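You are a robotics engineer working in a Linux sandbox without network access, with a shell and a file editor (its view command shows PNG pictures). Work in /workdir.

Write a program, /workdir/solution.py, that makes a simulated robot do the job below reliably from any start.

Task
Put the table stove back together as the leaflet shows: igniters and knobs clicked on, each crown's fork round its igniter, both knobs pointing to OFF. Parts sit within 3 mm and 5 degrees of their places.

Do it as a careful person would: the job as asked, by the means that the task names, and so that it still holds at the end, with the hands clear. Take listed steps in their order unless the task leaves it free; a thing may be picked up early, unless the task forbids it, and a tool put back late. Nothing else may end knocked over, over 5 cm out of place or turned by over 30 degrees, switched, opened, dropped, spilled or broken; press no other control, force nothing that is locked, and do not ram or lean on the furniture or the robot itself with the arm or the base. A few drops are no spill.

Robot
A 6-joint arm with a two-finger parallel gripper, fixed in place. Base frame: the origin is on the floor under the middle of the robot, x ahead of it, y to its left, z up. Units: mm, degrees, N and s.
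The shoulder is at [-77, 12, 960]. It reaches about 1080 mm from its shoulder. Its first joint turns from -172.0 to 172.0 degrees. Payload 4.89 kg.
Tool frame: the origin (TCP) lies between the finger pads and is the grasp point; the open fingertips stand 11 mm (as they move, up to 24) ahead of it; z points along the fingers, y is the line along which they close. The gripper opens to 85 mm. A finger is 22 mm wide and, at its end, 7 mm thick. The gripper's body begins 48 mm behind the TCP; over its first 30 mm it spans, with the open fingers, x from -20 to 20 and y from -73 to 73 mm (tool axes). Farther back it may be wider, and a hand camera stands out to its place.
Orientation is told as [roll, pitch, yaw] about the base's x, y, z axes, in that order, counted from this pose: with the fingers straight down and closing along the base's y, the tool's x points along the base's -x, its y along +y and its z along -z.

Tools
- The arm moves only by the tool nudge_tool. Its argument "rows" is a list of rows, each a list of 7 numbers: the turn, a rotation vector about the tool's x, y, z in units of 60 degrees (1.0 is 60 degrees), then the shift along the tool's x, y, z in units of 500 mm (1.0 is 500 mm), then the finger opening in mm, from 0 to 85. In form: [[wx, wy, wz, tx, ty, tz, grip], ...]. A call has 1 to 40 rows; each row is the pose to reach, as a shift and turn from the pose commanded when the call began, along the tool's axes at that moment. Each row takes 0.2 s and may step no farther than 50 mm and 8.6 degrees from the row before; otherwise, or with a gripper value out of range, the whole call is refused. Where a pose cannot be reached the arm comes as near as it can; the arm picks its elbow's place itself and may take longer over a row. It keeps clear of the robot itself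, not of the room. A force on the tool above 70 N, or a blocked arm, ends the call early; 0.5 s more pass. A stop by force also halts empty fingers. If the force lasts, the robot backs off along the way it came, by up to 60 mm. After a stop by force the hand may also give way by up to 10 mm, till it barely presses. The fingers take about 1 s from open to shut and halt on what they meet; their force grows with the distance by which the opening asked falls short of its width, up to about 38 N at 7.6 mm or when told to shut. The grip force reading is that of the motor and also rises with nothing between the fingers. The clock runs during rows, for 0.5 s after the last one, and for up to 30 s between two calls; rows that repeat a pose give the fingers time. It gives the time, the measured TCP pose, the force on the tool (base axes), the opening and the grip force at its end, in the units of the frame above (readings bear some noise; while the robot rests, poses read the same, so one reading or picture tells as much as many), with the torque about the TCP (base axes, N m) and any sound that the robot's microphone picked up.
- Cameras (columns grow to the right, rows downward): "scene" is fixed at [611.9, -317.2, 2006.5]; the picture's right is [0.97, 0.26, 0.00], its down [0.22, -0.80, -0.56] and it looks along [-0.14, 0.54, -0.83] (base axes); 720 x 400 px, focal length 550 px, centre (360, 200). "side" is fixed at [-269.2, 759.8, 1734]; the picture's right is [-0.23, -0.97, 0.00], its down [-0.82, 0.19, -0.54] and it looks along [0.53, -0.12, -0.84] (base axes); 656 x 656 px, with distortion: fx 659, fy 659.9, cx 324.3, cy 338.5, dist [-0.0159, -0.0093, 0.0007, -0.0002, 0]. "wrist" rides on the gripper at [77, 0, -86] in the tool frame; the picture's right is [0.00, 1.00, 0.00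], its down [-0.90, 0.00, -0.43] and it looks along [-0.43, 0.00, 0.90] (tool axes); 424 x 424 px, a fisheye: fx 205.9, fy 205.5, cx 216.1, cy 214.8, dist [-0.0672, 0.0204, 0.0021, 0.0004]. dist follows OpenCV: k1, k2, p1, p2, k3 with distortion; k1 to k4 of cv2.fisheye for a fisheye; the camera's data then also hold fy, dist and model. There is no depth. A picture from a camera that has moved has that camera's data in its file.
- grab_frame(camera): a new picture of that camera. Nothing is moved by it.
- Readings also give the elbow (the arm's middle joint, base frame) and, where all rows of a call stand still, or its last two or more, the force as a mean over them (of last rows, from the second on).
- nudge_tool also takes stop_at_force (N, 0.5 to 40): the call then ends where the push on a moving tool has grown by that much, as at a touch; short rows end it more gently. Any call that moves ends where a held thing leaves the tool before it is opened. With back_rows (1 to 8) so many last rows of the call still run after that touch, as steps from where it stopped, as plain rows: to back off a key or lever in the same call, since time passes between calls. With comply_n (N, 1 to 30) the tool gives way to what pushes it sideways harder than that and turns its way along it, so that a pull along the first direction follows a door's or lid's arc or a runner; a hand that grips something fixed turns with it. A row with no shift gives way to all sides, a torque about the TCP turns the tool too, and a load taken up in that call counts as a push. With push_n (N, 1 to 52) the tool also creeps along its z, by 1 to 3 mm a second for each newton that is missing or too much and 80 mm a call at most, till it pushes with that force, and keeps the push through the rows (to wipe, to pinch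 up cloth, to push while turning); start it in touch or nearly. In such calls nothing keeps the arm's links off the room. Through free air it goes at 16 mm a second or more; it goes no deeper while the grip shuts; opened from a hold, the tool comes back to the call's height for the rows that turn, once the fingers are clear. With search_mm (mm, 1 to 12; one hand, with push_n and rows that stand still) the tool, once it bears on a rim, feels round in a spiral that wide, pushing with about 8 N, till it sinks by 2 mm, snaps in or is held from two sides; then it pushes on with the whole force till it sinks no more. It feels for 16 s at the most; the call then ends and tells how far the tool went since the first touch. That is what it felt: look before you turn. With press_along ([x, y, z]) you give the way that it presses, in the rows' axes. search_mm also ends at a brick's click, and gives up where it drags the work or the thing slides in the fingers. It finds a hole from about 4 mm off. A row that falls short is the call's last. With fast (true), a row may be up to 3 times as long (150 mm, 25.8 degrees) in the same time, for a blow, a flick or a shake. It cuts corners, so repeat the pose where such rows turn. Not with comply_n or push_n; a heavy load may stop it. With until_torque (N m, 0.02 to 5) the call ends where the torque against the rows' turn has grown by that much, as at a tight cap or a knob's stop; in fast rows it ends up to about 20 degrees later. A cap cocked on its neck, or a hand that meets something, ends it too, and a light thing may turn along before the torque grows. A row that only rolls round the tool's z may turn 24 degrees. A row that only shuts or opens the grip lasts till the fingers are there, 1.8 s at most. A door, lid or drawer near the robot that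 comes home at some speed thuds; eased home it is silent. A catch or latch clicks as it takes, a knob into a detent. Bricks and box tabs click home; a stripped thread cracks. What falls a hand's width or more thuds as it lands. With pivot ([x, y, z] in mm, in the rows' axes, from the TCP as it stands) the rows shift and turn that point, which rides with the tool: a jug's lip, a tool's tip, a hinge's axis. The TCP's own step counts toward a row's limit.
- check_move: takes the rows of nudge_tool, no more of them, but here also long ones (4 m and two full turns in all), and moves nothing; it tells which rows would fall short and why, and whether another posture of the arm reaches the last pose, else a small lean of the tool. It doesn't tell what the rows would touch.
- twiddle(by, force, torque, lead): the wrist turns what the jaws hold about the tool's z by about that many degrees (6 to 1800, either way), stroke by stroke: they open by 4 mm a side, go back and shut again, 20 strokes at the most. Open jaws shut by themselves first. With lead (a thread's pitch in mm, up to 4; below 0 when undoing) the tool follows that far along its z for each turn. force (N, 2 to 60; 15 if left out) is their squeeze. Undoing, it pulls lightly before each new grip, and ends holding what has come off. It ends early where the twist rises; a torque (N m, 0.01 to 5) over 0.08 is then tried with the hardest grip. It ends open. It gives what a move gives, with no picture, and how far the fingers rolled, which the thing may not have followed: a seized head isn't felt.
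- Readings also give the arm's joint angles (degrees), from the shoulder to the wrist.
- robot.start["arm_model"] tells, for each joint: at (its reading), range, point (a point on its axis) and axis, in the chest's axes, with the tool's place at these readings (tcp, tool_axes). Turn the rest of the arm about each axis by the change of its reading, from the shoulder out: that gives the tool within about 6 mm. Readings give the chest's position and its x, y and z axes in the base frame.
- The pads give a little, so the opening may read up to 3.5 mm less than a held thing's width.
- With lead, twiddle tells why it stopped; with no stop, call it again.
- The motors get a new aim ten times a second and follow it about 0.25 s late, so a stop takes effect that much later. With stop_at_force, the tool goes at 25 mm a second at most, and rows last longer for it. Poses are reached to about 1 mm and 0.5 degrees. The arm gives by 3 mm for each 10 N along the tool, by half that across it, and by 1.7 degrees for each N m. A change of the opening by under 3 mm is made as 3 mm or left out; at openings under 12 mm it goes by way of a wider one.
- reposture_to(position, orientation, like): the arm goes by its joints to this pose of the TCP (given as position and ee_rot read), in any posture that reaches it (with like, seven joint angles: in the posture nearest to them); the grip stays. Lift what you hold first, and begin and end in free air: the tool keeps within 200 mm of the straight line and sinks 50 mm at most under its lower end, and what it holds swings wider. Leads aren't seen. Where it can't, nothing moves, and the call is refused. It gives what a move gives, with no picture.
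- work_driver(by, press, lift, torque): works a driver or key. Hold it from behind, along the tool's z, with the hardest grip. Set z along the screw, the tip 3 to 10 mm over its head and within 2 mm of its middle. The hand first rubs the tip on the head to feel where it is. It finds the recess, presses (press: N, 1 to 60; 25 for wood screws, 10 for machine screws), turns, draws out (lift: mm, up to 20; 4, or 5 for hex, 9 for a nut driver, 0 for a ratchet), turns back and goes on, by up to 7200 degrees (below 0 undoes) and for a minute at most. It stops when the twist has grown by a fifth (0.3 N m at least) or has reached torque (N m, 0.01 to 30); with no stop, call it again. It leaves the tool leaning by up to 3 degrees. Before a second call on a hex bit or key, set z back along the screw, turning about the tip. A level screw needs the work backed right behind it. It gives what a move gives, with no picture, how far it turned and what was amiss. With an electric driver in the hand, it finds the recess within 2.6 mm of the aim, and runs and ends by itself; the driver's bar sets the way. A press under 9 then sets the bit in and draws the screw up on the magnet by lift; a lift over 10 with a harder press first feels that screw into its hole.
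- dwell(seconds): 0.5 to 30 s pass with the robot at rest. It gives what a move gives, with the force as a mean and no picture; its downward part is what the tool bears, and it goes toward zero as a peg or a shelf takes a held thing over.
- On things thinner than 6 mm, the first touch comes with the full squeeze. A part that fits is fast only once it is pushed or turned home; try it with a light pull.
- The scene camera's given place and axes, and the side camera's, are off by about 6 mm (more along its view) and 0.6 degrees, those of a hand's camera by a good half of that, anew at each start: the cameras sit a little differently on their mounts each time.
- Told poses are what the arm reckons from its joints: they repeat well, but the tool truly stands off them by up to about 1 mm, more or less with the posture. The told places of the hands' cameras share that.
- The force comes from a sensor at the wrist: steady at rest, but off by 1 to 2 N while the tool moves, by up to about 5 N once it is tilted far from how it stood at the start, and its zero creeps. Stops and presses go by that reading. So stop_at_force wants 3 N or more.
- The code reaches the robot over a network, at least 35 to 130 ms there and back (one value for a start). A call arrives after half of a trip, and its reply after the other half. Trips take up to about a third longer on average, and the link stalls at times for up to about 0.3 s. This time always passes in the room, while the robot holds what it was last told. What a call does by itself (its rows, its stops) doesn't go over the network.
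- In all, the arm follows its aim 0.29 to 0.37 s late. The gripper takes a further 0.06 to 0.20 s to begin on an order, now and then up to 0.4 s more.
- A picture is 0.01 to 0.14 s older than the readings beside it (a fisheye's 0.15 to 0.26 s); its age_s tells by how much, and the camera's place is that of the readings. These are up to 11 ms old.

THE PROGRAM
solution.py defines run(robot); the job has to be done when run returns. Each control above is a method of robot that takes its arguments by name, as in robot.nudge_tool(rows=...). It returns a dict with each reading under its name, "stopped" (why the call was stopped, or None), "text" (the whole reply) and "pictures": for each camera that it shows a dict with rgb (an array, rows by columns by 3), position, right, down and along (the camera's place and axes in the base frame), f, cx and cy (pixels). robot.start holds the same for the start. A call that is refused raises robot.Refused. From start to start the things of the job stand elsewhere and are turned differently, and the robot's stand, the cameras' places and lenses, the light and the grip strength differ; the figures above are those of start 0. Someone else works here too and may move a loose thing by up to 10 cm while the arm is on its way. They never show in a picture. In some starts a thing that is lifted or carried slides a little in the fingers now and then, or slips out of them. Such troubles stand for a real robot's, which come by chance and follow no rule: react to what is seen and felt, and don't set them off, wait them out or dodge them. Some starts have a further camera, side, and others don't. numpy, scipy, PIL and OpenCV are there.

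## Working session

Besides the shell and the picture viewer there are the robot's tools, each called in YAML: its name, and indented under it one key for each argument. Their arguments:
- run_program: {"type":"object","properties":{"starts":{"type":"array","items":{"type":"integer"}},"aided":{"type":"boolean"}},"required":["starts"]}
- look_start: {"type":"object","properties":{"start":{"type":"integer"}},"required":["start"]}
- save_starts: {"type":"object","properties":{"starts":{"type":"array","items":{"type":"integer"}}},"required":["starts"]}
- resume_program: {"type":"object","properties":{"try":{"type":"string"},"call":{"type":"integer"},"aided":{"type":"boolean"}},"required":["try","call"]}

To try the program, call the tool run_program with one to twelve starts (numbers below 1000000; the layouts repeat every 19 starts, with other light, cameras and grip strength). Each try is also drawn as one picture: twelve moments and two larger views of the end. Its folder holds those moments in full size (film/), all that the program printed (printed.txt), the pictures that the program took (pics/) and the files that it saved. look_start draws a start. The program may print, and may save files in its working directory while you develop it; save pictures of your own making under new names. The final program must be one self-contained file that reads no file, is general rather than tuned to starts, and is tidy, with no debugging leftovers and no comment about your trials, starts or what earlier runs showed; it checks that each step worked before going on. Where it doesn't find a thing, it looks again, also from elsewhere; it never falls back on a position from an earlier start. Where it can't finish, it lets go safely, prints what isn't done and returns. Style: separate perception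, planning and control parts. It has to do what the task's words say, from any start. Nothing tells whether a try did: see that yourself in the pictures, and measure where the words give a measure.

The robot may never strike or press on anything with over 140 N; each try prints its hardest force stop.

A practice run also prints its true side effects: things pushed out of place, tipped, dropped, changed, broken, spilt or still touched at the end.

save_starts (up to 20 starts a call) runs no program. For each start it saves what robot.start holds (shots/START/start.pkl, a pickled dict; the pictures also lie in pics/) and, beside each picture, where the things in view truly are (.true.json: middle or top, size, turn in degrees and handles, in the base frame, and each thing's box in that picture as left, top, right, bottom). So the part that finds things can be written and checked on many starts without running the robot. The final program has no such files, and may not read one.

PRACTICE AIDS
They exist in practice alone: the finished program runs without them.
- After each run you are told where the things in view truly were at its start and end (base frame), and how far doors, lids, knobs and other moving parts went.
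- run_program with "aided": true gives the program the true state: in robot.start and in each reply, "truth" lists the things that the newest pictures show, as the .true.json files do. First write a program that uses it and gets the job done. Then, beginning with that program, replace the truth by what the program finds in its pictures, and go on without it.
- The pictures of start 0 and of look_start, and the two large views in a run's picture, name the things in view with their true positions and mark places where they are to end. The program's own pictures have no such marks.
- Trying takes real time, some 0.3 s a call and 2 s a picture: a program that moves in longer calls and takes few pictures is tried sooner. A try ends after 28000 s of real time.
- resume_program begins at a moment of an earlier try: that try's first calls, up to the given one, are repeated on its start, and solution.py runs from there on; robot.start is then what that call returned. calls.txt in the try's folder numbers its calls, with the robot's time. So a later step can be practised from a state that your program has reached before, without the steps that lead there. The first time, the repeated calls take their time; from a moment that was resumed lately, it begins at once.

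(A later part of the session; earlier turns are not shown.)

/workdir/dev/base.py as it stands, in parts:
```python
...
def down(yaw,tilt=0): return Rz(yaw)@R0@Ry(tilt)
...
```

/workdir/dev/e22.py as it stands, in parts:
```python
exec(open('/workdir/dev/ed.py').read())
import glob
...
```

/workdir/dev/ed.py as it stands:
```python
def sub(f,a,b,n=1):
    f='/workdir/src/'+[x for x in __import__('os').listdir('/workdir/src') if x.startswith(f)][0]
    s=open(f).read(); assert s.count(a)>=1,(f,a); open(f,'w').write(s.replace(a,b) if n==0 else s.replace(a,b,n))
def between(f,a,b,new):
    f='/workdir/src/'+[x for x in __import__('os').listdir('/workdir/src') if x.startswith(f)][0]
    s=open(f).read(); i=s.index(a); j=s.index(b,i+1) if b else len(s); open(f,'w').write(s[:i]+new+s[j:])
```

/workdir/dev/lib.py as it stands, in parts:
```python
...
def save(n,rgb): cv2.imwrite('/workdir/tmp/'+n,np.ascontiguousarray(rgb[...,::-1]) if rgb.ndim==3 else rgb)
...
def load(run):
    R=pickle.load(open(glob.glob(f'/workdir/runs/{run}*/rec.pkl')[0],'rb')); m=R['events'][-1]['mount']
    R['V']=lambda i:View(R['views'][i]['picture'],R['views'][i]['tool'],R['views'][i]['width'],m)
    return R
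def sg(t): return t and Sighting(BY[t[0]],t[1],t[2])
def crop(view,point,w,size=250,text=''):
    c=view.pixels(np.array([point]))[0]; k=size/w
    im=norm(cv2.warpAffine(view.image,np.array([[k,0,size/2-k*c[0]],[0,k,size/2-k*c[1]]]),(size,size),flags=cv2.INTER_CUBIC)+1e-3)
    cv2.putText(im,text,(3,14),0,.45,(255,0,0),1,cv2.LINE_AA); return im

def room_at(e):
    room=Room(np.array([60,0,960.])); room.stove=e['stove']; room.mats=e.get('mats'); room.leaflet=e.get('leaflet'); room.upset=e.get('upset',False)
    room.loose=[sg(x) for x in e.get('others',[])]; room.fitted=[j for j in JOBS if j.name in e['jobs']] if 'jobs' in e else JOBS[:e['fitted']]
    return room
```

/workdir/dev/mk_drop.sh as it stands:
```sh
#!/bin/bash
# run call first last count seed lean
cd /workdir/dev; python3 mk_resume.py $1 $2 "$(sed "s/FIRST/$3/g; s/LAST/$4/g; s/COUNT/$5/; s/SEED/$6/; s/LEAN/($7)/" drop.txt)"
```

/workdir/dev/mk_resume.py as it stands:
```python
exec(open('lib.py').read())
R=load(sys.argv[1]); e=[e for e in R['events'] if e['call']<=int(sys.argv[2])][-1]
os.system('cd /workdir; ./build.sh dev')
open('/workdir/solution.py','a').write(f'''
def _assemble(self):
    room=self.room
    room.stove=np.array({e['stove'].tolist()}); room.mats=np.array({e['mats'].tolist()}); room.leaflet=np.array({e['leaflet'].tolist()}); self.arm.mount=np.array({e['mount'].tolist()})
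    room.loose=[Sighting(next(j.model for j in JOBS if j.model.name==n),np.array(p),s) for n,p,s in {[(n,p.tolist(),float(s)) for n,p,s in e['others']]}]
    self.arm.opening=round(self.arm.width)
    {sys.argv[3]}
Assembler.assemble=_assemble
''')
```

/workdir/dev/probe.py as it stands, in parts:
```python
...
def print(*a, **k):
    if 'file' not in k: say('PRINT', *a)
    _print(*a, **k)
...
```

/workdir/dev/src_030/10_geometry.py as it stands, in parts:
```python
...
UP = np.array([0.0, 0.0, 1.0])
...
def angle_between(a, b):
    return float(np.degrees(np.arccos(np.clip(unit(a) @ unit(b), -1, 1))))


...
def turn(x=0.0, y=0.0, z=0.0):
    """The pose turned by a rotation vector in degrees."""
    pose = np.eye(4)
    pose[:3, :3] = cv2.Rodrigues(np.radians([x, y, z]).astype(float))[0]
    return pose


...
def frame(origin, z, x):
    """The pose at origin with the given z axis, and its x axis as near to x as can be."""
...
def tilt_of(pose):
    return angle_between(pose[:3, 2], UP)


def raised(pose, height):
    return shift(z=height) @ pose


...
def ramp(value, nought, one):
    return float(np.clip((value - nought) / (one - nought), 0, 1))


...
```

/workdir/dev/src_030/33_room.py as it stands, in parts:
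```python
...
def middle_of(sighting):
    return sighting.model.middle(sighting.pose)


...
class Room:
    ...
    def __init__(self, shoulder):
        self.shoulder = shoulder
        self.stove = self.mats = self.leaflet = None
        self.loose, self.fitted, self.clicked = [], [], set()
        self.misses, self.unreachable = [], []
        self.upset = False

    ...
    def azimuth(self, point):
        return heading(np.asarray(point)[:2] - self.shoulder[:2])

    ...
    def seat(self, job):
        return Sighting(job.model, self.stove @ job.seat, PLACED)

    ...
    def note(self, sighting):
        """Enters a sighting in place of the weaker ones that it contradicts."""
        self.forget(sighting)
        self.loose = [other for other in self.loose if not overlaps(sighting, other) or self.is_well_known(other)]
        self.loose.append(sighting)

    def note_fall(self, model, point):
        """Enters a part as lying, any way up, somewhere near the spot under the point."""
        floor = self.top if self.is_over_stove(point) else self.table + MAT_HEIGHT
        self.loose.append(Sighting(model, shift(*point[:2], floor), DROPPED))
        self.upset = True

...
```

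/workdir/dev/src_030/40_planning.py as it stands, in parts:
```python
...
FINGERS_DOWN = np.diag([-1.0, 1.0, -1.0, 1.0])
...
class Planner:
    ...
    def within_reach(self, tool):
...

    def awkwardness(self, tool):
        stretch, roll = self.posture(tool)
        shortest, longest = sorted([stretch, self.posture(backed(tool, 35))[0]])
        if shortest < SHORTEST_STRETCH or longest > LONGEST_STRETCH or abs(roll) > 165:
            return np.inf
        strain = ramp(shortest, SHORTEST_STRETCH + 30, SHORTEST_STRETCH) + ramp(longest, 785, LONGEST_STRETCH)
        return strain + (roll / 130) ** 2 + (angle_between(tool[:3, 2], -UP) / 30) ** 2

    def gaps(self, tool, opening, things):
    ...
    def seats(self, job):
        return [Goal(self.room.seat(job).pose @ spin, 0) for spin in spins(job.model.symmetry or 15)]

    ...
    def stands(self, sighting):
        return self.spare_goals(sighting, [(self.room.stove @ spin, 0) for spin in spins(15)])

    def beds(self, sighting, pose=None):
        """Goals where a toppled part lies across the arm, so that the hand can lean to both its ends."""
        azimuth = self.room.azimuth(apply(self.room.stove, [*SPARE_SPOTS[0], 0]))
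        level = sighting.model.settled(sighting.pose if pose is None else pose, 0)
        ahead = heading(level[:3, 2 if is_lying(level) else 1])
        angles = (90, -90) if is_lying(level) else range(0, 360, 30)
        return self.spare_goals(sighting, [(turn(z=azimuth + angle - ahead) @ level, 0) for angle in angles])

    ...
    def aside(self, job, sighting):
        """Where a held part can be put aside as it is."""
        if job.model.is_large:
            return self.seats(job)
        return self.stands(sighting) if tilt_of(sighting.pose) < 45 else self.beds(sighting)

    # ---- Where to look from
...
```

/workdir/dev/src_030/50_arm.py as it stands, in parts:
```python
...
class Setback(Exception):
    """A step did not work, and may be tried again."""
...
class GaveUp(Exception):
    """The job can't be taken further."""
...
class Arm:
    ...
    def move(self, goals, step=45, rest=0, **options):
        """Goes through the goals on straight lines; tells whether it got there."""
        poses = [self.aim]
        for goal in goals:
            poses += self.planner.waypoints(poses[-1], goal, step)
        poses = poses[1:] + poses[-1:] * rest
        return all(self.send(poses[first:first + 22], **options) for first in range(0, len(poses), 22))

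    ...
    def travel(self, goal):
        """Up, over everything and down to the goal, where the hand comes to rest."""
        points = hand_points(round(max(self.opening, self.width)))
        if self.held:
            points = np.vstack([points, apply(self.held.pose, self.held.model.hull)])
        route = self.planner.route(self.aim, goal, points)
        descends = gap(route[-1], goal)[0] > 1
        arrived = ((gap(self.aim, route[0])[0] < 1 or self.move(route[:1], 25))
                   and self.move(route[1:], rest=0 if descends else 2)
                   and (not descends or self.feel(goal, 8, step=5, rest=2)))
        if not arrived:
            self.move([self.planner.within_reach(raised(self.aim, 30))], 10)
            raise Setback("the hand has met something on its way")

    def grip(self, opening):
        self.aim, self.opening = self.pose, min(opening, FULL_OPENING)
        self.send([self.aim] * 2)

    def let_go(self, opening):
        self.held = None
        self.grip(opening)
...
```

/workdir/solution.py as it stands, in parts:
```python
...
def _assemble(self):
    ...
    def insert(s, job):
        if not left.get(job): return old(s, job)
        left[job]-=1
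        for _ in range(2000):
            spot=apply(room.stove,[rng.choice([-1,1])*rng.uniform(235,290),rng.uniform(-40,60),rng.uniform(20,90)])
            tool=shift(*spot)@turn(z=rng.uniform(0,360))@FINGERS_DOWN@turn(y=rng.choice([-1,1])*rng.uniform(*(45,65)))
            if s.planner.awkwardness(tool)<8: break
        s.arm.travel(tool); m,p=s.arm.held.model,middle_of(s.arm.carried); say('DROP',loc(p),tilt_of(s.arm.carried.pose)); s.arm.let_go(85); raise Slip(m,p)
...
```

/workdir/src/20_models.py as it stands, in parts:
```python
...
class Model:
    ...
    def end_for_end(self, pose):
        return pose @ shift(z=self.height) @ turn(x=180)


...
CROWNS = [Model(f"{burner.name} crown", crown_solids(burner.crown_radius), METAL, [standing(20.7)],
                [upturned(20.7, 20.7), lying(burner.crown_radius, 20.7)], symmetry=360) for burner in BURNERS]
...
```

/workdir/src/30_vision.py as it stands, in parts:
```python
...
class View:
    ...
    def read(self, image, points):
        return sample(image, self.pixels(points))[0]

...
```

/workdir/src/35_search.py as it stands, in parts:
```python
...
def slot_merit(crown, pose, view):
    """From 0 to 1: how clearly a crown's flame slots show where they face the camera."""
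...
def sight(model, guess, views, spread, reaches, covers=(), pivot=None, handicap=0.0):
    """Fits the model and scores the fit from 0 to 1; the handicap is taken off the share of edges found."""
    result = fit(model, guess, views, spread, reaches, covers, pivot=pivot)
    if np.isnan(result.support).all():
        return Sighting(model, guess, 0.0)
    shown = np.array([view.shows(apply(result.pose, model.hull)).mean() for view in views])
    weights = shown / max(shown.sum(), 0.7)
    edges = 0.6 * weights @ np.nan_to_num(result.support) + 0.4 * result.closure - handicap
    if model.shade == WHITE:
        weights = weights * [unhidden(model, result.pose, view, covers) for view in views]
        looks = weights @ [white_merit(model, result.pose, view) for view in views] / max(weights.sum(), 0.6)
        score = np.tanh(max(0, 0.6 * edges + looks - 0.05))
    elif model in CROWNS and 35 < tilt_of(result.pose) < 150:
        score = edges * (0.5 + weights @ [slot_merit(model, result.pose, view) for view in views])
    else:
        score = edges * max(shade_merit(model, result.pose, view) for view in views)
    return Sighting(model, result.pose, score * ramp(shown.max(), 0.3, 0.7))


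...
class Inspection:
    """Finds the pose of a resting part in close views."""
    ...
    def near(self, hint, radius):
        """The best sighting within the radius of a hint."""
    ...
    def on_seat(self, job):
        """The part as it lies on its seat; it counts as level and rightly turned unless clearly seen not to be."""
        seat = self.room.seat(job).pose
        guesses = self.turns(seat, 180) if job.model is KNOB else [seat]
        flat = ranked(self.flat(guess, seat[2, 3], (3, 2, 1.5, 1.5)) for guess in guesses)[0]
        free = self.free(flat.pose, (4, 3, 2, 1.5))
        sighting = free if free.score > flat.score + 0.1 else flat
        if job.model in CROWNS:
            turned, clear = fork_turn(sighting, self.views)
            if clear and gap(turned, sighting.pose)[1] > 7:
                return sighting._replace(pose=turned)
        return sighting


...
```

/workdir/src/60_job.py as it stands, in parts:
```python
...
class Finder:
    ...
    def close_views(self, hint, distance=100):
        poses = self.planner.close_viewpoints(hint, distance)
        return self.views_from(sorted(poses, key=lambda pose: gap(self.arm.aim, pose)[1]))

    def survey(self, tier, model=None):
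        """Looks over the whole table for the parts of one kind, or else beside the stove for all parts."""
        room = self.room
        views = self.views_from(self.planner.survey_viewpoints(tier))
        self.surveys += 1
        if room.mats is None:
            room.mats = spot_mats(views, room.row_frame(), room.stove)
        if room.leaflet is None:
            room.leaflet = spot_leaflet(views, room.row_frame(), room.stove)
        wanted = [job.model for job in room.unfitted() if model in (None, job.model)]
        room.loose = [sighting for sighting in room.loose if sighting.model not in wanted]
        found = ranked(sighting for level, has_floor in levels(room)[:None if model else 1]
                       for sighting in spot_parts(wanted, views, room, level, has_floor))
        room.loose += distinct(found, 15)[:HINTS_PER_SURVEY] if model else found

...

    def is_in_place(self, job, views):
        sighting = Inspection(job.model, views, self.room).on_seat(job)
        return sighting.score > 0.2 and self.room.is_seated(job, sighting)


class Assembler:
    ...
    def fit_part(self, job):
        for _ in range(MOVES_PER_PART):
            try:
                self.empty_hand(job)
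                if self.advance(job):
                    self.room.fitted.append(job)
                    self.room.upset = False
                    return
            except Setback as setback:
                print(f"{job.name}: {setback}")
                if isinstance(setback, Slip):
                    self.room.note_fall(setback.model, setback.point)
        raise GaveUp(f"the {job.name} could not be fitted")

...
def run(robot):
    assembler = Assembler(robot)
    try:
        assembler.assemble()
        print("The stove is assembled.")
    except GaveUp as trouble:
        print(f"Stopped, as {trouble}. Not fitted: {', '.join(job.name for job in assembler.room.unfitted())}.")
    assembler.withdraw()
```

```bash
cd /workdir && cut -c1-215 runs/031_start138/log.txt | grep -v "^  \|^$" | head -60
```

```text
[0 t598] ===== large burner's crown
[5 t607] examine [0, 1] hint 0.62 large crown at [-271.2   34.7  -41.7] tilt 0 score 0.57 ERR [-0.2 -0.8  0.6] truetilt 0 dyaw 0.2 21s
[5 t607] plan seats=True cost 0.0 graspcost 0.0 open 74 lean 0 posture [759.4  15.6] took 0.2
[12 t641] picked 57.9
[16 t655] DROP [-266.7   22.9   13.3] 55.80148263330067
[17 t656] PRINT large burner's crown: the large crown has slipped out of the fingers
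[23 t669] examine [3, 4] hint 0.90 large crown at [-286.2   43.8  -41.9] tilt 0 score 0.55 ERR [-0.3  0.2  0.4] truetilt 0 dyaw -0.9 33s
[23 t669] plan seats=True cost 1.2 graspcost 0.0 open 74 lean 0 posture [ 762.8 -142. ] took 0.1
[31 t717] picked 56.1
[35 t728] DROP [277.6   2.1  42.1] 53.000263039349605
[36 t730] PRINT large burner's crown: the large crown has slipped out of the fingers
[41 t739] examine [6, 7] hint 0.90 large crown at [285.  -30.6 -32.1] tilt 24 score 0.66 ERR [0.2 0.  0.1] truetilt 23 dyaw 0.9 13s
[45 t758] examine [8, 9] hint 0.66 large crown at [284.8 -30.9 -32.2] tilt 23 score 0.70 ERR [-0.1 -0.  -0. ] truetilt 23 dyaw 0.4 12s
[45 t758] plan seats=True cost 0.6 graspcost 0.0 open 74 lean 23 posture [508.8   0.7] took 0.2
[52 t786] picked 56.1
[56 t799] DROP [-240.4   55.6   46.8] 59.80000000006668
[57 t801] PRINT large burner's crown: the large crown has slipped out of the fingers
[58 t801]    call {} [-249.1   46.    60.7] F [0.0, -0.6, 1.0] w 85.2 out of reach, approached as far as the arm can: row 1 (row 1: the arm would meet the robot's body; short by 7.0 mm and 0.0 degrees)
[59 t802]    call {} [-249.1   46.    60.8] F [-0.1, -0.3, 1.0] w 85.2 out of reach, approached as far as the arm can: row 1 (row 1: the arm would meet the robot's body; short by 10.0 mm and 0.0 degrees)
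[60 t803]    call {} [-249.1   46.    60.8] F [-0.3, -0.2, 1.4] w 85.2 out of reach, approached as far as the arm can: row 1 (row 1: the arm would meet the robot's body; short by 19.0 mm and 0.0 degrees)
[61 t804]    call {} [-249.1   46.    60.8] F [-0.1, -0.2, 1.2] w 85.2 out of reach, approached as far as the arm can: row 1 (row 1: the arm would meet the robot's body; short by 10.0 mm and 0.0 degrees)
[61 t805] examine [] hint 0.90 NONE [-240.3   55.6  -41.7] 0s
[62 t805]    call {} [-249.1   46.    60.8] F [-0.2, -0.2, 1.0] w 85.2 out of reach, approached as far as the arm can: row 1 (row 1: the arm would meet the robot's body; short by 19.0 mm and 0.0 degrees)
[63 t806]    call {} [-249.1   46.    60.8] F [0.3, -0.3, 0.8] w 85.2 out of reach, approached as far as the arm can: row 1 (row 1: the arm would meet the robot's body; short by 10.0 mm and 0.0 degrees)
[64 t807]    call {} [-249.1   46.    60.8] F [-0.1, -0.3, 1.0] w 85.2 out of reach, approached as far as the arm can: row 1 (row 1: the arm would meet the robot's body; short by 19.0 mm and 0.0 degrees)
[65 t808]    call {} [-249.1   46.    60.8] F [-0.3, -0.6, 0.9] w 85.2 out of reach, approached as far as the arm can: row 1 (row 1: the arm would meet the robot's body; short by 10.0 mm and 0.0 degrees)
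[66 t808]    call {} [-249.1   46.    60.8] F [-0.2, -0.3, 0.9] w 85.2 out of reach, approached as far as the arm can: row 1 (row 1: the arm would meet the robot's body; short by 19.0 mm and 0.0 degrees)
[67 t810]    call {} [-249.1   46.    60.8] F [-0.2, -0.4, 1.1] w 85.2 out of reach, approached as far as the arm can: row 1 (row 1: the arm would meet the robot's body; short by 10.0 mm and 0.0 degrees)
[67 t810] examine [] hint 0.90 NONE [-240.3   55.6  -41.7] 0s
[68 t810]    call {} [-249.1   46.    60.8] F [-0.2, -0.5, 1.1] w 85.2 out of reach, approached as far as the arm can: row 1 (row 1: the arm would meet the robot's body; short by 19.0 mm and 0.0 degrees)
[69 t812]    call {} [-249.1   46.    60.8] F [-0.1, -0.2, 0.7] w 85.2 out of reach, approached as far as the arm can: row 1 (row 1: the arm would meet the robot's body; short by 10.0 mm and 0.0 degrees)
[70 t812]    call {} [-249.1   46.    60.8] F [-0.4, -0.2, 0.8] w 85.2 out of reach, approached as far as the arm can: row 1 (row 1: the arm would meet the robot's body; short by 19.0 mm and 0.0 degrees)
[71 t813]    call {} [-249.1   46.    60.8] F [-0.2, -0.3, 0.8] w 85.2 out of reach, approached as far as the arm can: row 1 (row 1: the arm would meet the robot's body; short by 10.0 mm and 0.0 degrees)
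[71 t814] examine [] hint 0.47 NONE [-277.5  180.4  -51.1] 0s
[72 t814]    call {} [-249.1   46.    60.8] F [-0.3, -0.3, 1.0] w 85.2 out of reach, approached as far as the arm can: row 1 (row 1: the arm would meet the robot's body; short by 19.0 mm and 0.0 degrees)
[73 t815]    call {} [-249.1   46.    60.8] F [-0.2, -0.2, 1.0] w 85.2 out of reach, approached as far as the arm can: row 1 (row 1: the arm would meet the robot's body; short by 10.0 mm and 0.0 degrees)
[74 t816]    call {} [-249.1   46.    60.8] F [-0.2, -0.2, 1.2] w 85.2 out of reach, approached as far as the arm can: row 1 (row 1: the arm would meet the robot's body; short by 19.0 mm and 0.0 degrees)
[75 t817]    call {} [-249.1   46.    60.8] F [-0.1, 0.0, 0.8] w 85.2 out of reach, approached as far as the arm can: row 1 (row 1: the arm would meet the robot's body; short by 10.0 mm and 0.0 degrees)
[76 t818]    call {} [-249.1   46.    60.8] F [-0.2, 0.0, 1.2] w 85.2 out of reach, approached as far as the arm can: row 1 (row 1: the arm would meet the robot's body; short by 19.0 mm and 0.0 degrees)
[77 t819]    call {} [-249.1   46.    60.8] F [-0.1, -0.4, 1.0] w 85.2 out of reach, approached as far as the arm can: row 1 (row 1: the arm would meet the robot's body; short by 10.0 mm and 0.0 degrees)
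[77 t820] examine [] hint 0.47 NONE [-277.5  180.4  -51.1] 0s
[78 t820]    call {} [-249.1   46.    60.8] F [-0.2, -0.4, 1.1] w 85.2 out of reach, approached as far as the arm can: row 1 (row 1: the arm would meet the robot's body; short by 19.0 mm and 0.0 degrees)
[79 t821]    call {} [-249.1   46.    60.8] F [-0.3, -0.6, 1.1] w 85.2 out of reach, approached as far as the arm can: row 1 (row 1: the arm would meet the robot's body; short by 10.0 mm and 0.0 degrees)
[80 t822]    call {} [-249.1   46.    60.8] F [-0.3, -0.3, 1.0] w 85.2 out of reach, approached as far as the arm can: row 1 (row 1: the arm would meet the robot's body; short by 19.0 mm and 0.0 degrees)
[81 t823]    call {} [-249.1   46.    60.8] F [0.1, -0.1, 1.2] w 85.2 out of reach, approached as far as the arm can: row 1 (row 1: the arm would meet the robot's body; short by 10.0 mm and 0.0 degrees)
[81 t824] examine [] hint 0.35 NONE [261.9 147.2 -46.5] 0s
[82 t824]    call {} [-249.1   46.    60.8] F [-0.4, -0.2, 1.2] w 85.2 out of reach, approached as far as the arm can: row 1 (row 1: the arm would meet the robot's body; short by 19.0 mm and 0.0 degrees)
[83 t825]    call {} [-249.1   46.    60.8] F [-0.3, 0.0, 1.4] w 85.2 out of reach, approached as far as the arm can: row 1 (row 1: the arm would meet the robot's body; short by 10.0 mm and 0.0 degrees)
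[84 t826]    call {} [-249.1   46.    60.8] F [-0.1, -0.4, 1.1] w 85.2 out of reach, approached as far as the arm can: row 1 (row 1: the arm would meet the robot's body; short by 19.0 mm and 0.0 degrees)
[85 t827]    call {} [-249.1   46.    60.8] F [-0.4, -0.4, 1.0] w 85.2 out of reach, approached as far as the arm can: row 1 (row 1: the arm would meet the robot's body; short by 10.0 mm and 0.0 degrees)
[86 t828]    call {} [-249.1   46.    60.8] F [-0.4, 0.0, 1.3] w 85.2 out of reach, approached as far as the arm can: row 1 (row 1: the arm would meet the robot's body; short by 19.0 mm and 0.0 degrees)
[87 t828]    call {} [-249.1   46.    60.8] F [0.0, -0.3, 1.0] w 85.2 out of reach, approached as far as the arm can: row 1 (row 1: the arm would meet the robot's body; short by 10.0 mm and 0.0 degrees)
[88 t830]    call {} [-249.1   46.    60.8] F [0.1, -0.3, 1.1] w 85.2 out of reach, approached as far as the arm can: row 1 (row 1: the arm would meet the robot's body; short by 19.0 mm and 0.0 degrees)
[89 t830]    call {} [-249.1   46.    60.8] F [0.1, -0.3, 1.3] w 85.2 out of reach, approached as far as the arm can: row 1 (row 1: the arm would meet the robot's body; short by 10.0 mm and 0.0 degrees)
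[90 t831]    call {} [-249.1   46.    60.8] F [-0.5, -0.4, 0.8] w 85.2 out of reach, approached as far as the arm can: row 1 (row 1: the arm would meet the robot's body; short by 19.0 mm and 0.0 degrees)
[91 t832]    call {} [-249.1   46.    60.8] F [-0.4, -0.5, 1.1] w 85.2 out of reach, approached as far as the arm can: row 1 (row 1: the arm would meet the robot's body; short by 10.0 mm and 0.0 degrees)
[91 t833] Traceback (most recent call last):
IndexError: list index out of range
```

```bash
cd /workdir && python3 - <<'EOF'
exec(open('/workdir/dev/ed.py').read())
sub('50','''        if not arrived:
            self.move([self.planner.within_reach(raised(self.aim, 30))], 10)
            raise Setback("the hand has met something on its way")
''','''        if not arrived:
            self.back_off()
            raise Setback("the hand has met something on its way")

    def back_off(self):
        """Lifts the hand a little; where it can't rise as it leans, it turns its fingers down."""
        if not self.move([self.planner.within_reach(raised(self.aim, 30))], 10):
            upright = frame(self.aim[:3, 3], -UP, np.cross(self.aim[:3, 1], -UP))
            self.move([self.planner.within_reach(raised(upright, 30))], 10)
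''')
sub('60','''        self.surveys += 1
''','''        self.surveys += 1
        if not views:
            raise GaveUp("the arm can't get to where it would see the table")
''')
sub('60','''    def is_in_place(self, job, views):
        sighting = Inspection(job.model, views, self.room).on_seat(job)
''','''    def is_in_place(self, job):
        views = self.close_views(self.room.seat(job), distance=70)
        if not views:
            return False
        sighting = Inspection(job.model, views, self.room).on_seat(job)
''')
sub('60','''        seat = self.room.seat(job)
        if self.finder.is_in_place(job, self.finder.close_views(seat, distance=70)):
            return True
        self.room.note(seat)
''','''        if self.finder.is_in_place(job):
            return True
        self.room.note(self.room.seat(job))
''')
sub('60','''    except GaveUp as trouble:
        print(f"Stopped, as {trouble}. Not fitted''','''    except (GaveUp, robot.Refused) as trouble:
        print(f"Stopped: {trouble}. Not fitted''')
EOF
sed -i 's/rng.uniform(20,90)\])/rng.uniform(70,120)])/; s/<8: break/<11: break/' dev/drop.txt; dev/mk_drop.sh 030_start138 267 6 8 4 1 "68,85"
```

```text
2222 solution.py
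```

resume_program:
  try: "030_start138"
  call: 267
  aided: true

```text
start 138: the program ran to its end; ended at 1435 s after 419 calls; force stops 0; side effects: stove crown0 on the floor; picture: runs/032_start138/film.png
truly, at the start (base frame, mm): table stove middle [458.0, 614.0, 778.0], turned -45.0 degrees; drip ring middle [115.0, 851.0, 754.0], turned -45.0 degrees; mixer tube middle [225.0, 762.0, 761.0], turned -45.0 degrees; large burner crown middle [291.0, 831.0, 758.0], turned -9.0 degrees; large burner cap middle [390.0, 938.0, 756.0], turned 64.0 degrees; pan support middle [238.0, 973.0, 777.0], turned -45.0 degrees; drip ring middle [702.0, 235.0, 754.0], turned 88.0 degrees; mixer tube middle [605.0, 390.0, 761.0], turned 149.0 degrees; small burner crown middle [655.0, 429.0, 758.0], turned -45.0 degrees; small burner cap middle [753.0, 527.0, 756.0], turned -45.0 degrees; pan support middle [895.0, 411.0, 775.0], turned -144.0 degrees; igniter middle [207.0, 816.0, 753.0], turned 98.0 degrees; stove knob middle [177.0, 721.0, 761.0], turned -80.0 degrees; igniter middle [682.0, 500.0, 753.0], turned 67.0 degrees; stove knob middle [492.0, 340.0, 758.0], turned -133.0 degrees; blue drying board middle [723.0, 370.0, 748.0], turned -45.0 degrees
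truly, at the end (base frame, mm): table stove middle [458.0, 614.0, 778.0], turned -45.0 degrees; drip ring middle [554.0, 569.0, 806.0], turned -90.0 degrees; mixer tube middle [553.0, 568.0, 818.0], turned -68.0 degrees; large burner crown middle [321.0, 362.0, 692.0], turned -101.0 degrees; large burner cap middle [390.0, 938.0, 756.0], turned 64.0 degrees; pan support middle [238.0, 973.0, 777.0], turned -45.0 degrees; drip ring middle [412.0, 709.0, 806.0], turned 131.0 degrees; small burner crown middle [655.0, 429.0, 758.0], turned -45.0 degrees; small burner cap middle [753.0, 527.0, 756.0], turned -45.0 degrees; pan support middle [895.0, 411.0, 775.0], turned -144.0 degrees; stove knob middle [177.0, 721.0, 761.0], turned -80.0 degrees; igniter middle [528.0, 542.0, 819.0], turned -129.0 degrees; stove knob middle [492.0, 340.0, 758.0], turned -133.0 degrees
d has met something on its way
large burner's crown: the hand has met something on its way
large burner's crown: the hand has met something on its way
large burner's crown: the hand has met something on its way
large burner's crown: the hand has met something on its way
large burner's crown: the hand has met something on its way
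large burner's crown: the hand has met something on its way
large burner's crown: the hand has met something on its way
large burner's crown: the hand has met something on its way
large burner's crown: the hand has met something on its way
large burner's crown: the hand has met something on its way
large burner's crown: the hand has met something on its way
large burner's crown: the hand has met something on its way
large burner's crown: the hand has met something on its way
large burner's crown: the hand has met something on its way
large burner's crown: the hand has met something on its way
large burner's crown: the hand has met something on its way
large burner's crown: the hand has met something on its way
large burner's crown: the hand has met something on its way
large burner's crown: the hand has met something on its way
large burner's crown: the hand has met something on its way
large burner's crown: the hand has met something on its way
large burner's crown: the hand has met something on its way
large burner's crown: the hand has met something on its way
large burner's crown: the hand has met something on its way
large burner's crown: the hand has met something on its way
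large burner's crown: the hand has met something on its way
large burner's crown: the hand has met something on its way
large burner's crown: the hand has met something on its way
large burner's crown: the hand has met something on its way
large burner's crown: the hand has met something on its way
large burner's crown: the hand has met something on its way
large burner's crown: the hand has met something on its way
large burner's crown: the hand has met something on its way
large burner's crown: the hand has met something on its way
large burner's crown: the hand has met something on its way
large burner's crown: the hand has met something on its way
large burner's crown: the hand has met something on its way
Stopped: the large burner's crown could not be fitted. Not fitted: large burner's crown, small burner's crown, large burner's cap, small burner's cap, large burner's pan support, small burner's pan support, large burner's knob, small burner's knob.
```

```bash
cd /workdir; cut -c1-190 runs/032_start138/log.txt | grep -v "^  \|^$\|slipped\|picked\|stop_at_force': [34]}" | head -70
```

```text
[0 t598] ===== large burner's crown
[5 t607] examine [0, 1] hint 0.62 large crown at [-271.3   34.8  -41.6] tilt 0 score 0.56 ERR [-0.2 -0.7  0.7] truetilt 0 dyaw 0.3 19s
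[5 t607] plan seats=True cost 0.0 graspcost 0.0 open 74 lean 0 posture [759.6  15.7] took 0.2
[15 t648] DROP [276.9   1.4  89.6] 75.00336699930074
[21 t660] examine [3, 4] hint 0.90 large crown at [281.3 -55.3 -42.1] tilt 180 score 0.63 ERR [0.2 0.1 0. ] truetilt 180 dyaw 1.7 12s
[25 t678] examine [5, 6] hint 0.63 large crown at [282.2 -55.2 -41.9] tilt 0 score 0.59 ERR [ 0.9 -0.4  0.3] truetilt 180 dyaw 172.1 34s
[25 t678] plan seats=True cost 1.4 graspcost 0.0 open 74 lean 0 posture [ 556.5 -151.3] took 0.1
[37 t738]    call {} [-213.1   35.5  109.2] F [-1.1, 0.2, -0.3] w 57.6 out of reach, approached as far as the arm can: row 6 (row 6: the arm would meet the robot's body; short by 7.0 mm and 
[38 t741] PRINT large burner's crown: the hand has met something on its way
[40 t743]    call {'stop_at_force': 8} [ -14.4 -105.6   56.5] F [-2.9, -0.8, 1.8] w 57.6 stopped in row 16: F
[41 t748] PRINT large burner's crown: the hand has met something on its way
[44 t750]    call {'stop_at_force': 8} [ -15.9 -100.7   53.1] F [-2.2, -0.2, -4.6] w 57.6 stopped in row 16: F
[45 t756] PRINT large burner's crown: the hand has met something on its way
[48 t758]    call {'stop_at_force': 8} [ -14.2 -104.4   56.7] F [-0.5, 2.0, 0.7] w 57.6 stopped in row 16: F
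[49 t763] PRINT large burner's crown: the hand has met something on its way
[52 t765]    call {'stop_at_force': 8} [ -14.7 -105.1   58.1] F [-7.2, -8.3, 10.9] w 57.6 stopped in row 16: F
[53 t770] PRINT large burner's crown: the hand has met something on its way
[56 t772]    call {'stop_at_force': 8} [ -16.7 -101.9   54.7] F [-3.0, 2.4, 2.4] w 57.6 stopped in row 15: F
[57 t777] PRINT large burner's crown: the hand has met something on its way
[60 t779]    call {'stop_at_force': 8} [ -13.2 -104.8   55.5] F [-2.9, -0.8, 2.1] w 57.6 stopped in row 17: F
[61 t785] PRINT large burner's crown: the hand has met something on its way
[64 t787]    call {'stop_at_force': 8} [ -15.1 -104.8   57.6] F [-1.4, 0.3, 1.0] w 57.6 stopped in row 16: F
[65 t792] PRINT large burner's crown: the hand has met something on its way
[68 t794]    call {'stop_at_force': 8} [ -15.2 -103.6   58.2] F [-5.8, -7.0, 12.2] w 57.6 stopped in row 16: F
[69 t799] PRINT large burner's crown: the hand has met something on its way
[72 t801]    call {'stop_at_force': 8} [ -16.1 -101.    54.1] F [-8.6, -16.3, 32.5] w 57.6 stopped in row 15: F
[73 t806] PRINT large burner's crown: the hand has met something on its way
[76 t808]    call {'stop_at_force': 8} [ -14.2 -104.3   54.9] F [0.8, 5.1, -2.4] w 57.3 stopped in row 17: F
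[77 t813] PRINT large burner's crown: the hand has met something on its way
[80 t816]    call {'stop_at_force': 8} [ -15.4 -103.1   54.4] F [0.2, 4.0, -6.1] w 57.3 stopped in row 16: F
[81 t821] PRINT large burner's crown: the hand has met something on its way
[84 t823]    call {'stop_at_force': 8} [ -14.2 -104.1   57.5] F [-1.9, 1.5, 6.3] w 57.3 stopped in row 16: F
[85 t828] PRINT large burner's crown: the hand has met something on its way
[88 t830]    call {'stop_at_force': 8} [ -16.4 -102.9   52.9] F [-1.1, 2.3, -6.1] w 57.6 stopped in row 16: F
[89 t835] PRINT large burner's crown: the hand has met something on its way
[92 t837]    call {'stop_at_force': 8} [ -13.9 -104.8   57.4] F [-4.4, -2.5, 9.5] w 57.3 stopped in row 17: F
[93 t842] PRINT large burner's crown: the hand has met something on its way
[96 t844]    call {'stop_at_force': 8} [ -15.9 -102.4   55. ] F [1.9, 5.5, -2.8] w 57.3 stopped in row 16: F
[97 t850] PRINT large burner's crown: the hand has met something on its way
[100 t852]    call {'stop_at_force': 8} [ -14.1 -106.5   59.6] F [-4.0, -3.8, 6.0] w 57.3 stopped in row 17: F
[101 t857] PRINT large burner's crown: the hand has met something on its way
[104 t859]    call {'stop_at_force': 8} [ -15.  -103.6   58.3] F [-3.0, -1.8, 2.7] w 57.3 stopped in row 16: F
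[105 t864] PRINT large burner's crown: the hand has met something on its way
[108 t867]    call {'stop_at_force': 8} [ -15.1 -103.9   58.2] F [-4.9, -4.4, 4.2] w 57.3 stopped in row 16: F
[109 t872] PRINT large burner's crown: the hand has met something on its way
[112 t874]    call {'stop_at_force': 8} [ -15.2 -102.7   58.5] F [-4.9, -5.6, 8.7] w 57.3 stopped in row 16: F
[113 t879] PRINT large burner's crown: the hand has met something on its way
[116 t881]    call {'stop_at_force': 8} [ -14.9 -103.3   57.5] F [-4.2, -4.0, 7.8] w 57.3 stopped in row 17: F
[117 t887] PRINT large burner's crown: the hand has met something on its way
[120 t889]    call {'stop_at_force': 8} [ -15.3 -105.    58.7] F [-6.1, -8.0, 9.8] w 57.3 stopped in row 17: F
[121 t894] PRINT large burner's crown: the hand has met something on its way
[124 t896]    call {'stop_at_force': 8} [ -15.4 -101.2   57. ] F [1.2, 2.2, 3.6] w 57.3 stopped in row 16: F
[125 t901] PRINT large burner's crown: the hand has met something on its way
[128 t903]    call {'stop_at_force': 8} [ -14.2 -105.2   58.2] F [-3.8, -5.3, 9.6] w 57.3 stopped in row 17: F
[129 t908] PRINT large burner's crown: the hand has met something on its way
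[132 t911]    call {'stop_at_force': 8} [ -14.9 -105.1   58.4] F [-4.6, -4.7, 5.5] w 57.3 stopped in row 16: F
[133 t916] PRINT large burner's crown: the hand has met something on its way
[136 t918]    call {'stop_at_force': 8} [ -15.6 -100.7   56.9] F [-0.9, 3.0, 2.3] w 57.3 stopped in row 16: F
[137 t923] PRINT large burner's crown: the hand has met something on its way
[140 t925]    call {'stop_at_force': 8} [ -15.4 -102.6   54.5] F [0.1, 3.4, -9.3] w 57.3 stopped in row 17: F
[141 t930] PRINT large burner's crown: the hand has met something on its way
[144 t933]    call {'stop_at_force': 8} [ -14.9 -103.9   54.4] F [1.8, 6.8, -8.5] w 57.3 stopped in row 17: F
[145 t938] PRINT large burner's crown: the hand has met something on its way
[148 t940]    call {'stop_at_force': 8} [ -13.7 -106.    59.4] F [-5.6, -6.4, 11.0] w 57.3 stopped in row 17: F
[149 t946] PRINT large burner's crown: the hand has met something on its way
[152 t948]    call {'stop_at_force': 8} [ -16.1 -101.2   58.1] F [0.9, 4.3, 1.0] w 57.3 stopped in row 16: F
[153 t953] PRINT large burner's crown: the hand has met something on its way
[156 t955]    call {'stop_at_force': 8} [ -15.4 -103.5   55.3] F [2.4, 7.7, -8.6] w 57.3 stopped in row 17: F
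[157 t960] PRINT large burner's crown: the hand has met something on its way
[160 t962]    call {'stop_at_force': 8} [ -13.4 -107.5   61.1] F [-6.4, -7.6, 11.9] w 57.3 stopped in row 18: F
```

```bash
cd /workdir/dev && ls ../runs/032_start138/film | tr '\n' ' '; cat > v6.py <<'EOF'
exec(open('lib.py').read())
R=load('032_start138'); e=[e for e in R['events'] if e['kind']=='examine']
s=sg(e[1]['result']); M=s.model
fs=sorted(glob.glob('/workdir/runs/032_start138/film/*'))
ims=[crop(R['V'](i),middle_of(s),110,240,str(i)) for i in (3,4,5,6)]
film=[cv2.resize(cv2.imread(f)[...,::-1],(480,267)) for f in fs if 'scene' in f or len(fs)<=14]
save('v2.png',np.vstack([np.hstack(ims),np.hstack([film[7],film[9]])]))
for i in (3,4,5,6): print(i,slot_merit(M,s.pose,R['V'](i)),slot_merit(M,M.end_for_end(s.pose),R['V'](i)))
EOF
python3 v6.py
```

```text
00_598s.png 01_673s.png 02_713s.png 03_791s.png 04_834s.png 05_924s.png 06_974s.png 07_1081s.png 08_1141s.png 09_1269s.png 10_1339s.png 11_1435s.png 3 0.21620179718713167 0.0
4 0.9130924947293777 0.043386650607154756
5 0.7953954074321122 0.0
6 0.7755562524889794 0.0
```

View /workdir/tmp/v2.png

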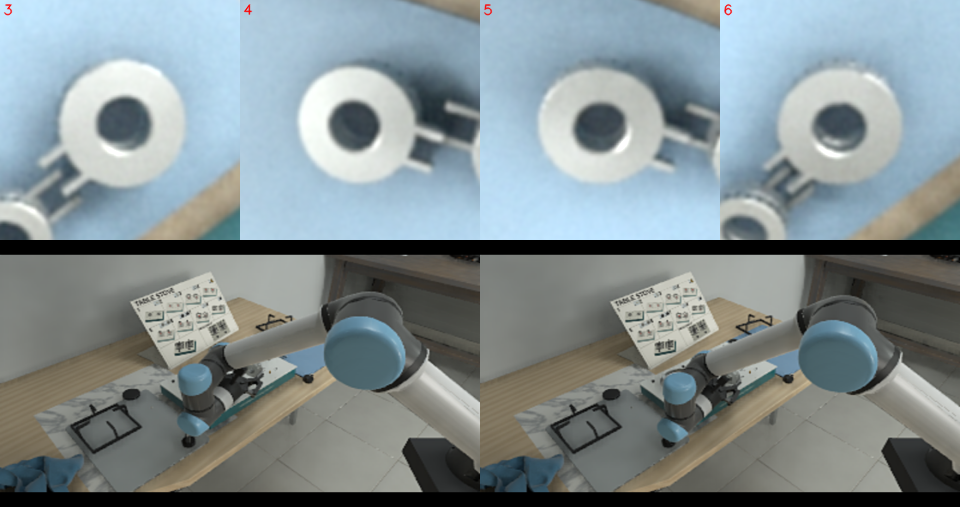

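```bash
cd /workdir && python3 - <<'EOF'
exec(open('/workdir/dev/ed.py').read())
sub('35','''    elif model in CROWNS and 35 < tilt_of(result.pose) < 150:
        score = edges * (0.5 + weights @ [slot_merit(model, result.pose, view) for view in views])
''','''    elif model in CROWNS:
        top, foot = (weights @ [slot_merit(model, pose, view) for view in views]
                     for pose in (result.pose, model.end_for_end(result.pose)))
        score = edges * (0.5 + top if 35 < tilt_of(result.pose) < 150 else 1 + 0.25 * (top - foot))
''')
sub('40','''        if job.model.is_large:
            return self.seats(job)
        return self.stands(sighting) if tilt_of(sighting.pose) < 45 else self.beds(sighting)
''','''        return self.seats(job) if job.model.is_large else self.stands(sighting) + self.beds(sighting)
''')
sub('40','''        return strain + (roll / 130) ** 2 + (angle_between(tool[:3, 2], -UP) / 30) ** 2
''','''        bumps = sum(5 * ramp(distance, 30, 10) * ramp(angle, 30, 10)
                    for distance, angle in (gap(tool, bump) for bump in self.room.bumps))
        return strain + bumps + (roll / 130) ** 2 + (angle_between(tool[:3, 2], -UP) / 30) ** 2
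''')
sub('40','''    def awkwardness(self, tool):
''','''    def awkwardness(self, tool):
        """The cost of a pose for the arm; it rises where the hand has failed to get to a like one."""
''')
sub('33','self.misses, self.unreachable = [], []','self.misses, self.bumps, self.unreachable = [], [], []')
sub('50','''            self.back_off()
''','''            self.room.bumps.append(goal)
            self.back_off()
''')
sub('60','''                    self.room.fitted.append(job)
                    self.room.upset = False
''','''                    self.room.note_fitted(job)
''')
sub('33','''    def note_fall(self''','''    def note_fitted(self, job):
        self.fitted.append(job)
        self.bumps, self.upset = [], False

    def note_fall(self''')
EOF
cd dev; cat > v7.py <<'EOF'
exec(open('lib.py').read())
out=[]
for d in sorted(glob.glob('/workdir/runs/0[23][0689]_start*/rec.pkl')):
    R=load(d.split('/')[3])
    for e in R['events']:
        if e['kind']=='examine' and 'crown' in e['result'][0] and e['result'][2]>.3 and e['views']:
            s=sg(e['result']); vs=[R['V'](i) for i in e['views']]
            out.append([np.mean([slot_merit(s.model,p,v) for v in vs]) for p in (s.pose,s.model.end_for_end(s.pose))]+[tilt_of(s.pose),s.score])
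out=np.array(out); print(len(out)); print(np.percentile(out[:,0],[0,10,25,50,90]),np.percentile(out[:,1],[50,90,100]),np.percentile(out[:,0]-out[:,1],[0,5,10,25]))
R=load('032_start138')
for e in [e for e in R['events'] if e['kind']=='examine'][1:3]:
    s=Inspection(CROWNS[0],[R['V'](i) for i in e['views']],room_at(e)).near(sg(e['hint']),20); print(s.score,tilt_of(s.pose))
EOF
python3 v7.py
```

```text
75
[0.06 0.42 0.6  0.71 0.88] [0.12 0.2  0.26] [0.03 0.19 0.32 0.47]
0.7202137829114331 179.99036289461122
0.7071470195576628 179.99650835470356
```

```bash
cd /workdir && python3 - <<'EOF'
s=open('dev/drop.txt').read()
s=s.replace("turn(z=rng.uniform(0,360))@FINGERS_DOWN@turn(y=rng.choice([-1,1])*rng.uniform(*LEAN))","turn(z=room.azimuth(spot)+rng.uniform(-40,40))@turn(y=-rng.uniform(*LEAN))@turn(z=rng.uniform(-40,40))@FINGERS_DOWN").replace("MOVES_PER_PART=100","MOVES_PER_PART=30")
open('dev/drop.txt','w').write(s)
EOF
dev/mk_drop.sh 030_start138 267 6 8 4 2 "62,80"
```

```text
2229 solution.py
```

resume_program:
  try: "030_start138"
  call: 267
  aided: true

```text
start 138: the program ran to its end; ended at 3810 s after 703 calls; force stops 0; side effects: stove crown1 on the floor; stove crown0 was dropped, not set down; picture: runs/033_start138/film.png
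truly, at the start (base frame, mm): table stove middle [458.0, 614.0, 778.0], turned -45.0 degrees; drip ring middle [115.0, 851.0, 754.0], turned -45.0 degrees; mixer tube middle [225.0, 762.0, 761.0], turned -45.0 degrees; large burner crown middle [291.0, 831.0, 758.0], turned -9.0 degrees; large burner cap middle [390.0, 938.0, 756.0], turned 64.0 degrees; pan support middle [238.0, 973.0, 777.0], turned -45.0 degrees; drip ring middle [702.0, 235.0, 754.0], turned 88.0 degrees; mixer tube middle [605.0, 390.0, 761.0], turned 149.0 degrees; small burner crown middle [655.0, 429.0, 758.0], turned -45.0 degrees; small burner cap middle [753.0, 527.0, 756.0], turned -45.0 degrees; pan support middle [895.0, 411.0, 775.0], turned -144.0 degrees; igniter middle [207.0, 816.0, 753.0], turned 98.0 degrees; stove knob middle [177.0, 721.0, 761.0], turned -80.0 degrees; igniter middle [682.0, 500.0, 753.0], turned 67.0 degrees; stove knob middle [492.0, 340.0, 758.0], turned -133.0 degrees; blue drying board middle [723.0, 370.0, 748.0], turned -45.0 degrees
truly, at the end (base frame, mm): table stove middle [458.0, 614.0, 778.0], turned -45.0 degrees; drip ring middle [554.0, 569.0, 806.0], turned -90.0 degrees; mixer tube middle [553.0, 568.0, 818.0], turned -68.0 degrees; large burner crown middle [408.0, 705.0, 827.0], turned -45.0 degrees; large burner cap middle [390.0, 938.0, 756.0], turned 64.0 degrees; pan support middle [238.0, 973.0, 777.0], turned -45.0 degrees; drip ring middle [412.0, 709.0, 806.0], turned 131.0 degrees; mixer tube middle [412.0, 709.0, 818.0], turned -83.0 degrees; small burner crown middle [-173.0, 899.0, 10.0], turned 69.0 degrees; small burner cap middle [759.0, 528.0, 756.0], turned -45.0 degrees; pan support middle [895.0, 411.0, 775.0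], turned -145.0 degrees; igniter middle [387.0, 684.0, 819.0], turned -143.0 degrees; stove knob middle [177.0, 721.0, 761.0], turned -80.0 degrees; igniter middle [528.0, 542.0, 819.0], turned -129.0 degrees; stove knob middle [492.0, 340.0, 758.0], turned -133.0 degrees; grey drying board middle [214.0, 879.0, 748.0], turned -45.0 degrees
truly, parts that move: door lever turns from 0 (shut) to 40 (open) degrees: -0 at the start, -0 to -0 on the way, -0 at the end
large burner's crown: the large crown has slipped out of the fingers
large burner's crown: the large crown has slipped out of the fingers
large burner's crown: the fingers have met something beside the large crown
large burner's crown: the fingers have met something beside the large crown
large burner's crown: the large crown has slipped out of the fingers
large burner's crown: the fingers have met something beside the large crown
large burner's crown: the fingers have met something beside the large crown
large burner's crown: the large crown has slipped out of the fingers
large burner's crown: the large crown has slipped out of the fingers
small burner's crown: the small crown has slipped out of the fingers
Stopped: no small crown was found. Not fitted: small burner's crown, large burner's cap, small burner's cap, large burner's pan support, small burner's pan support, large burner's knob, small burner's knob.
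```

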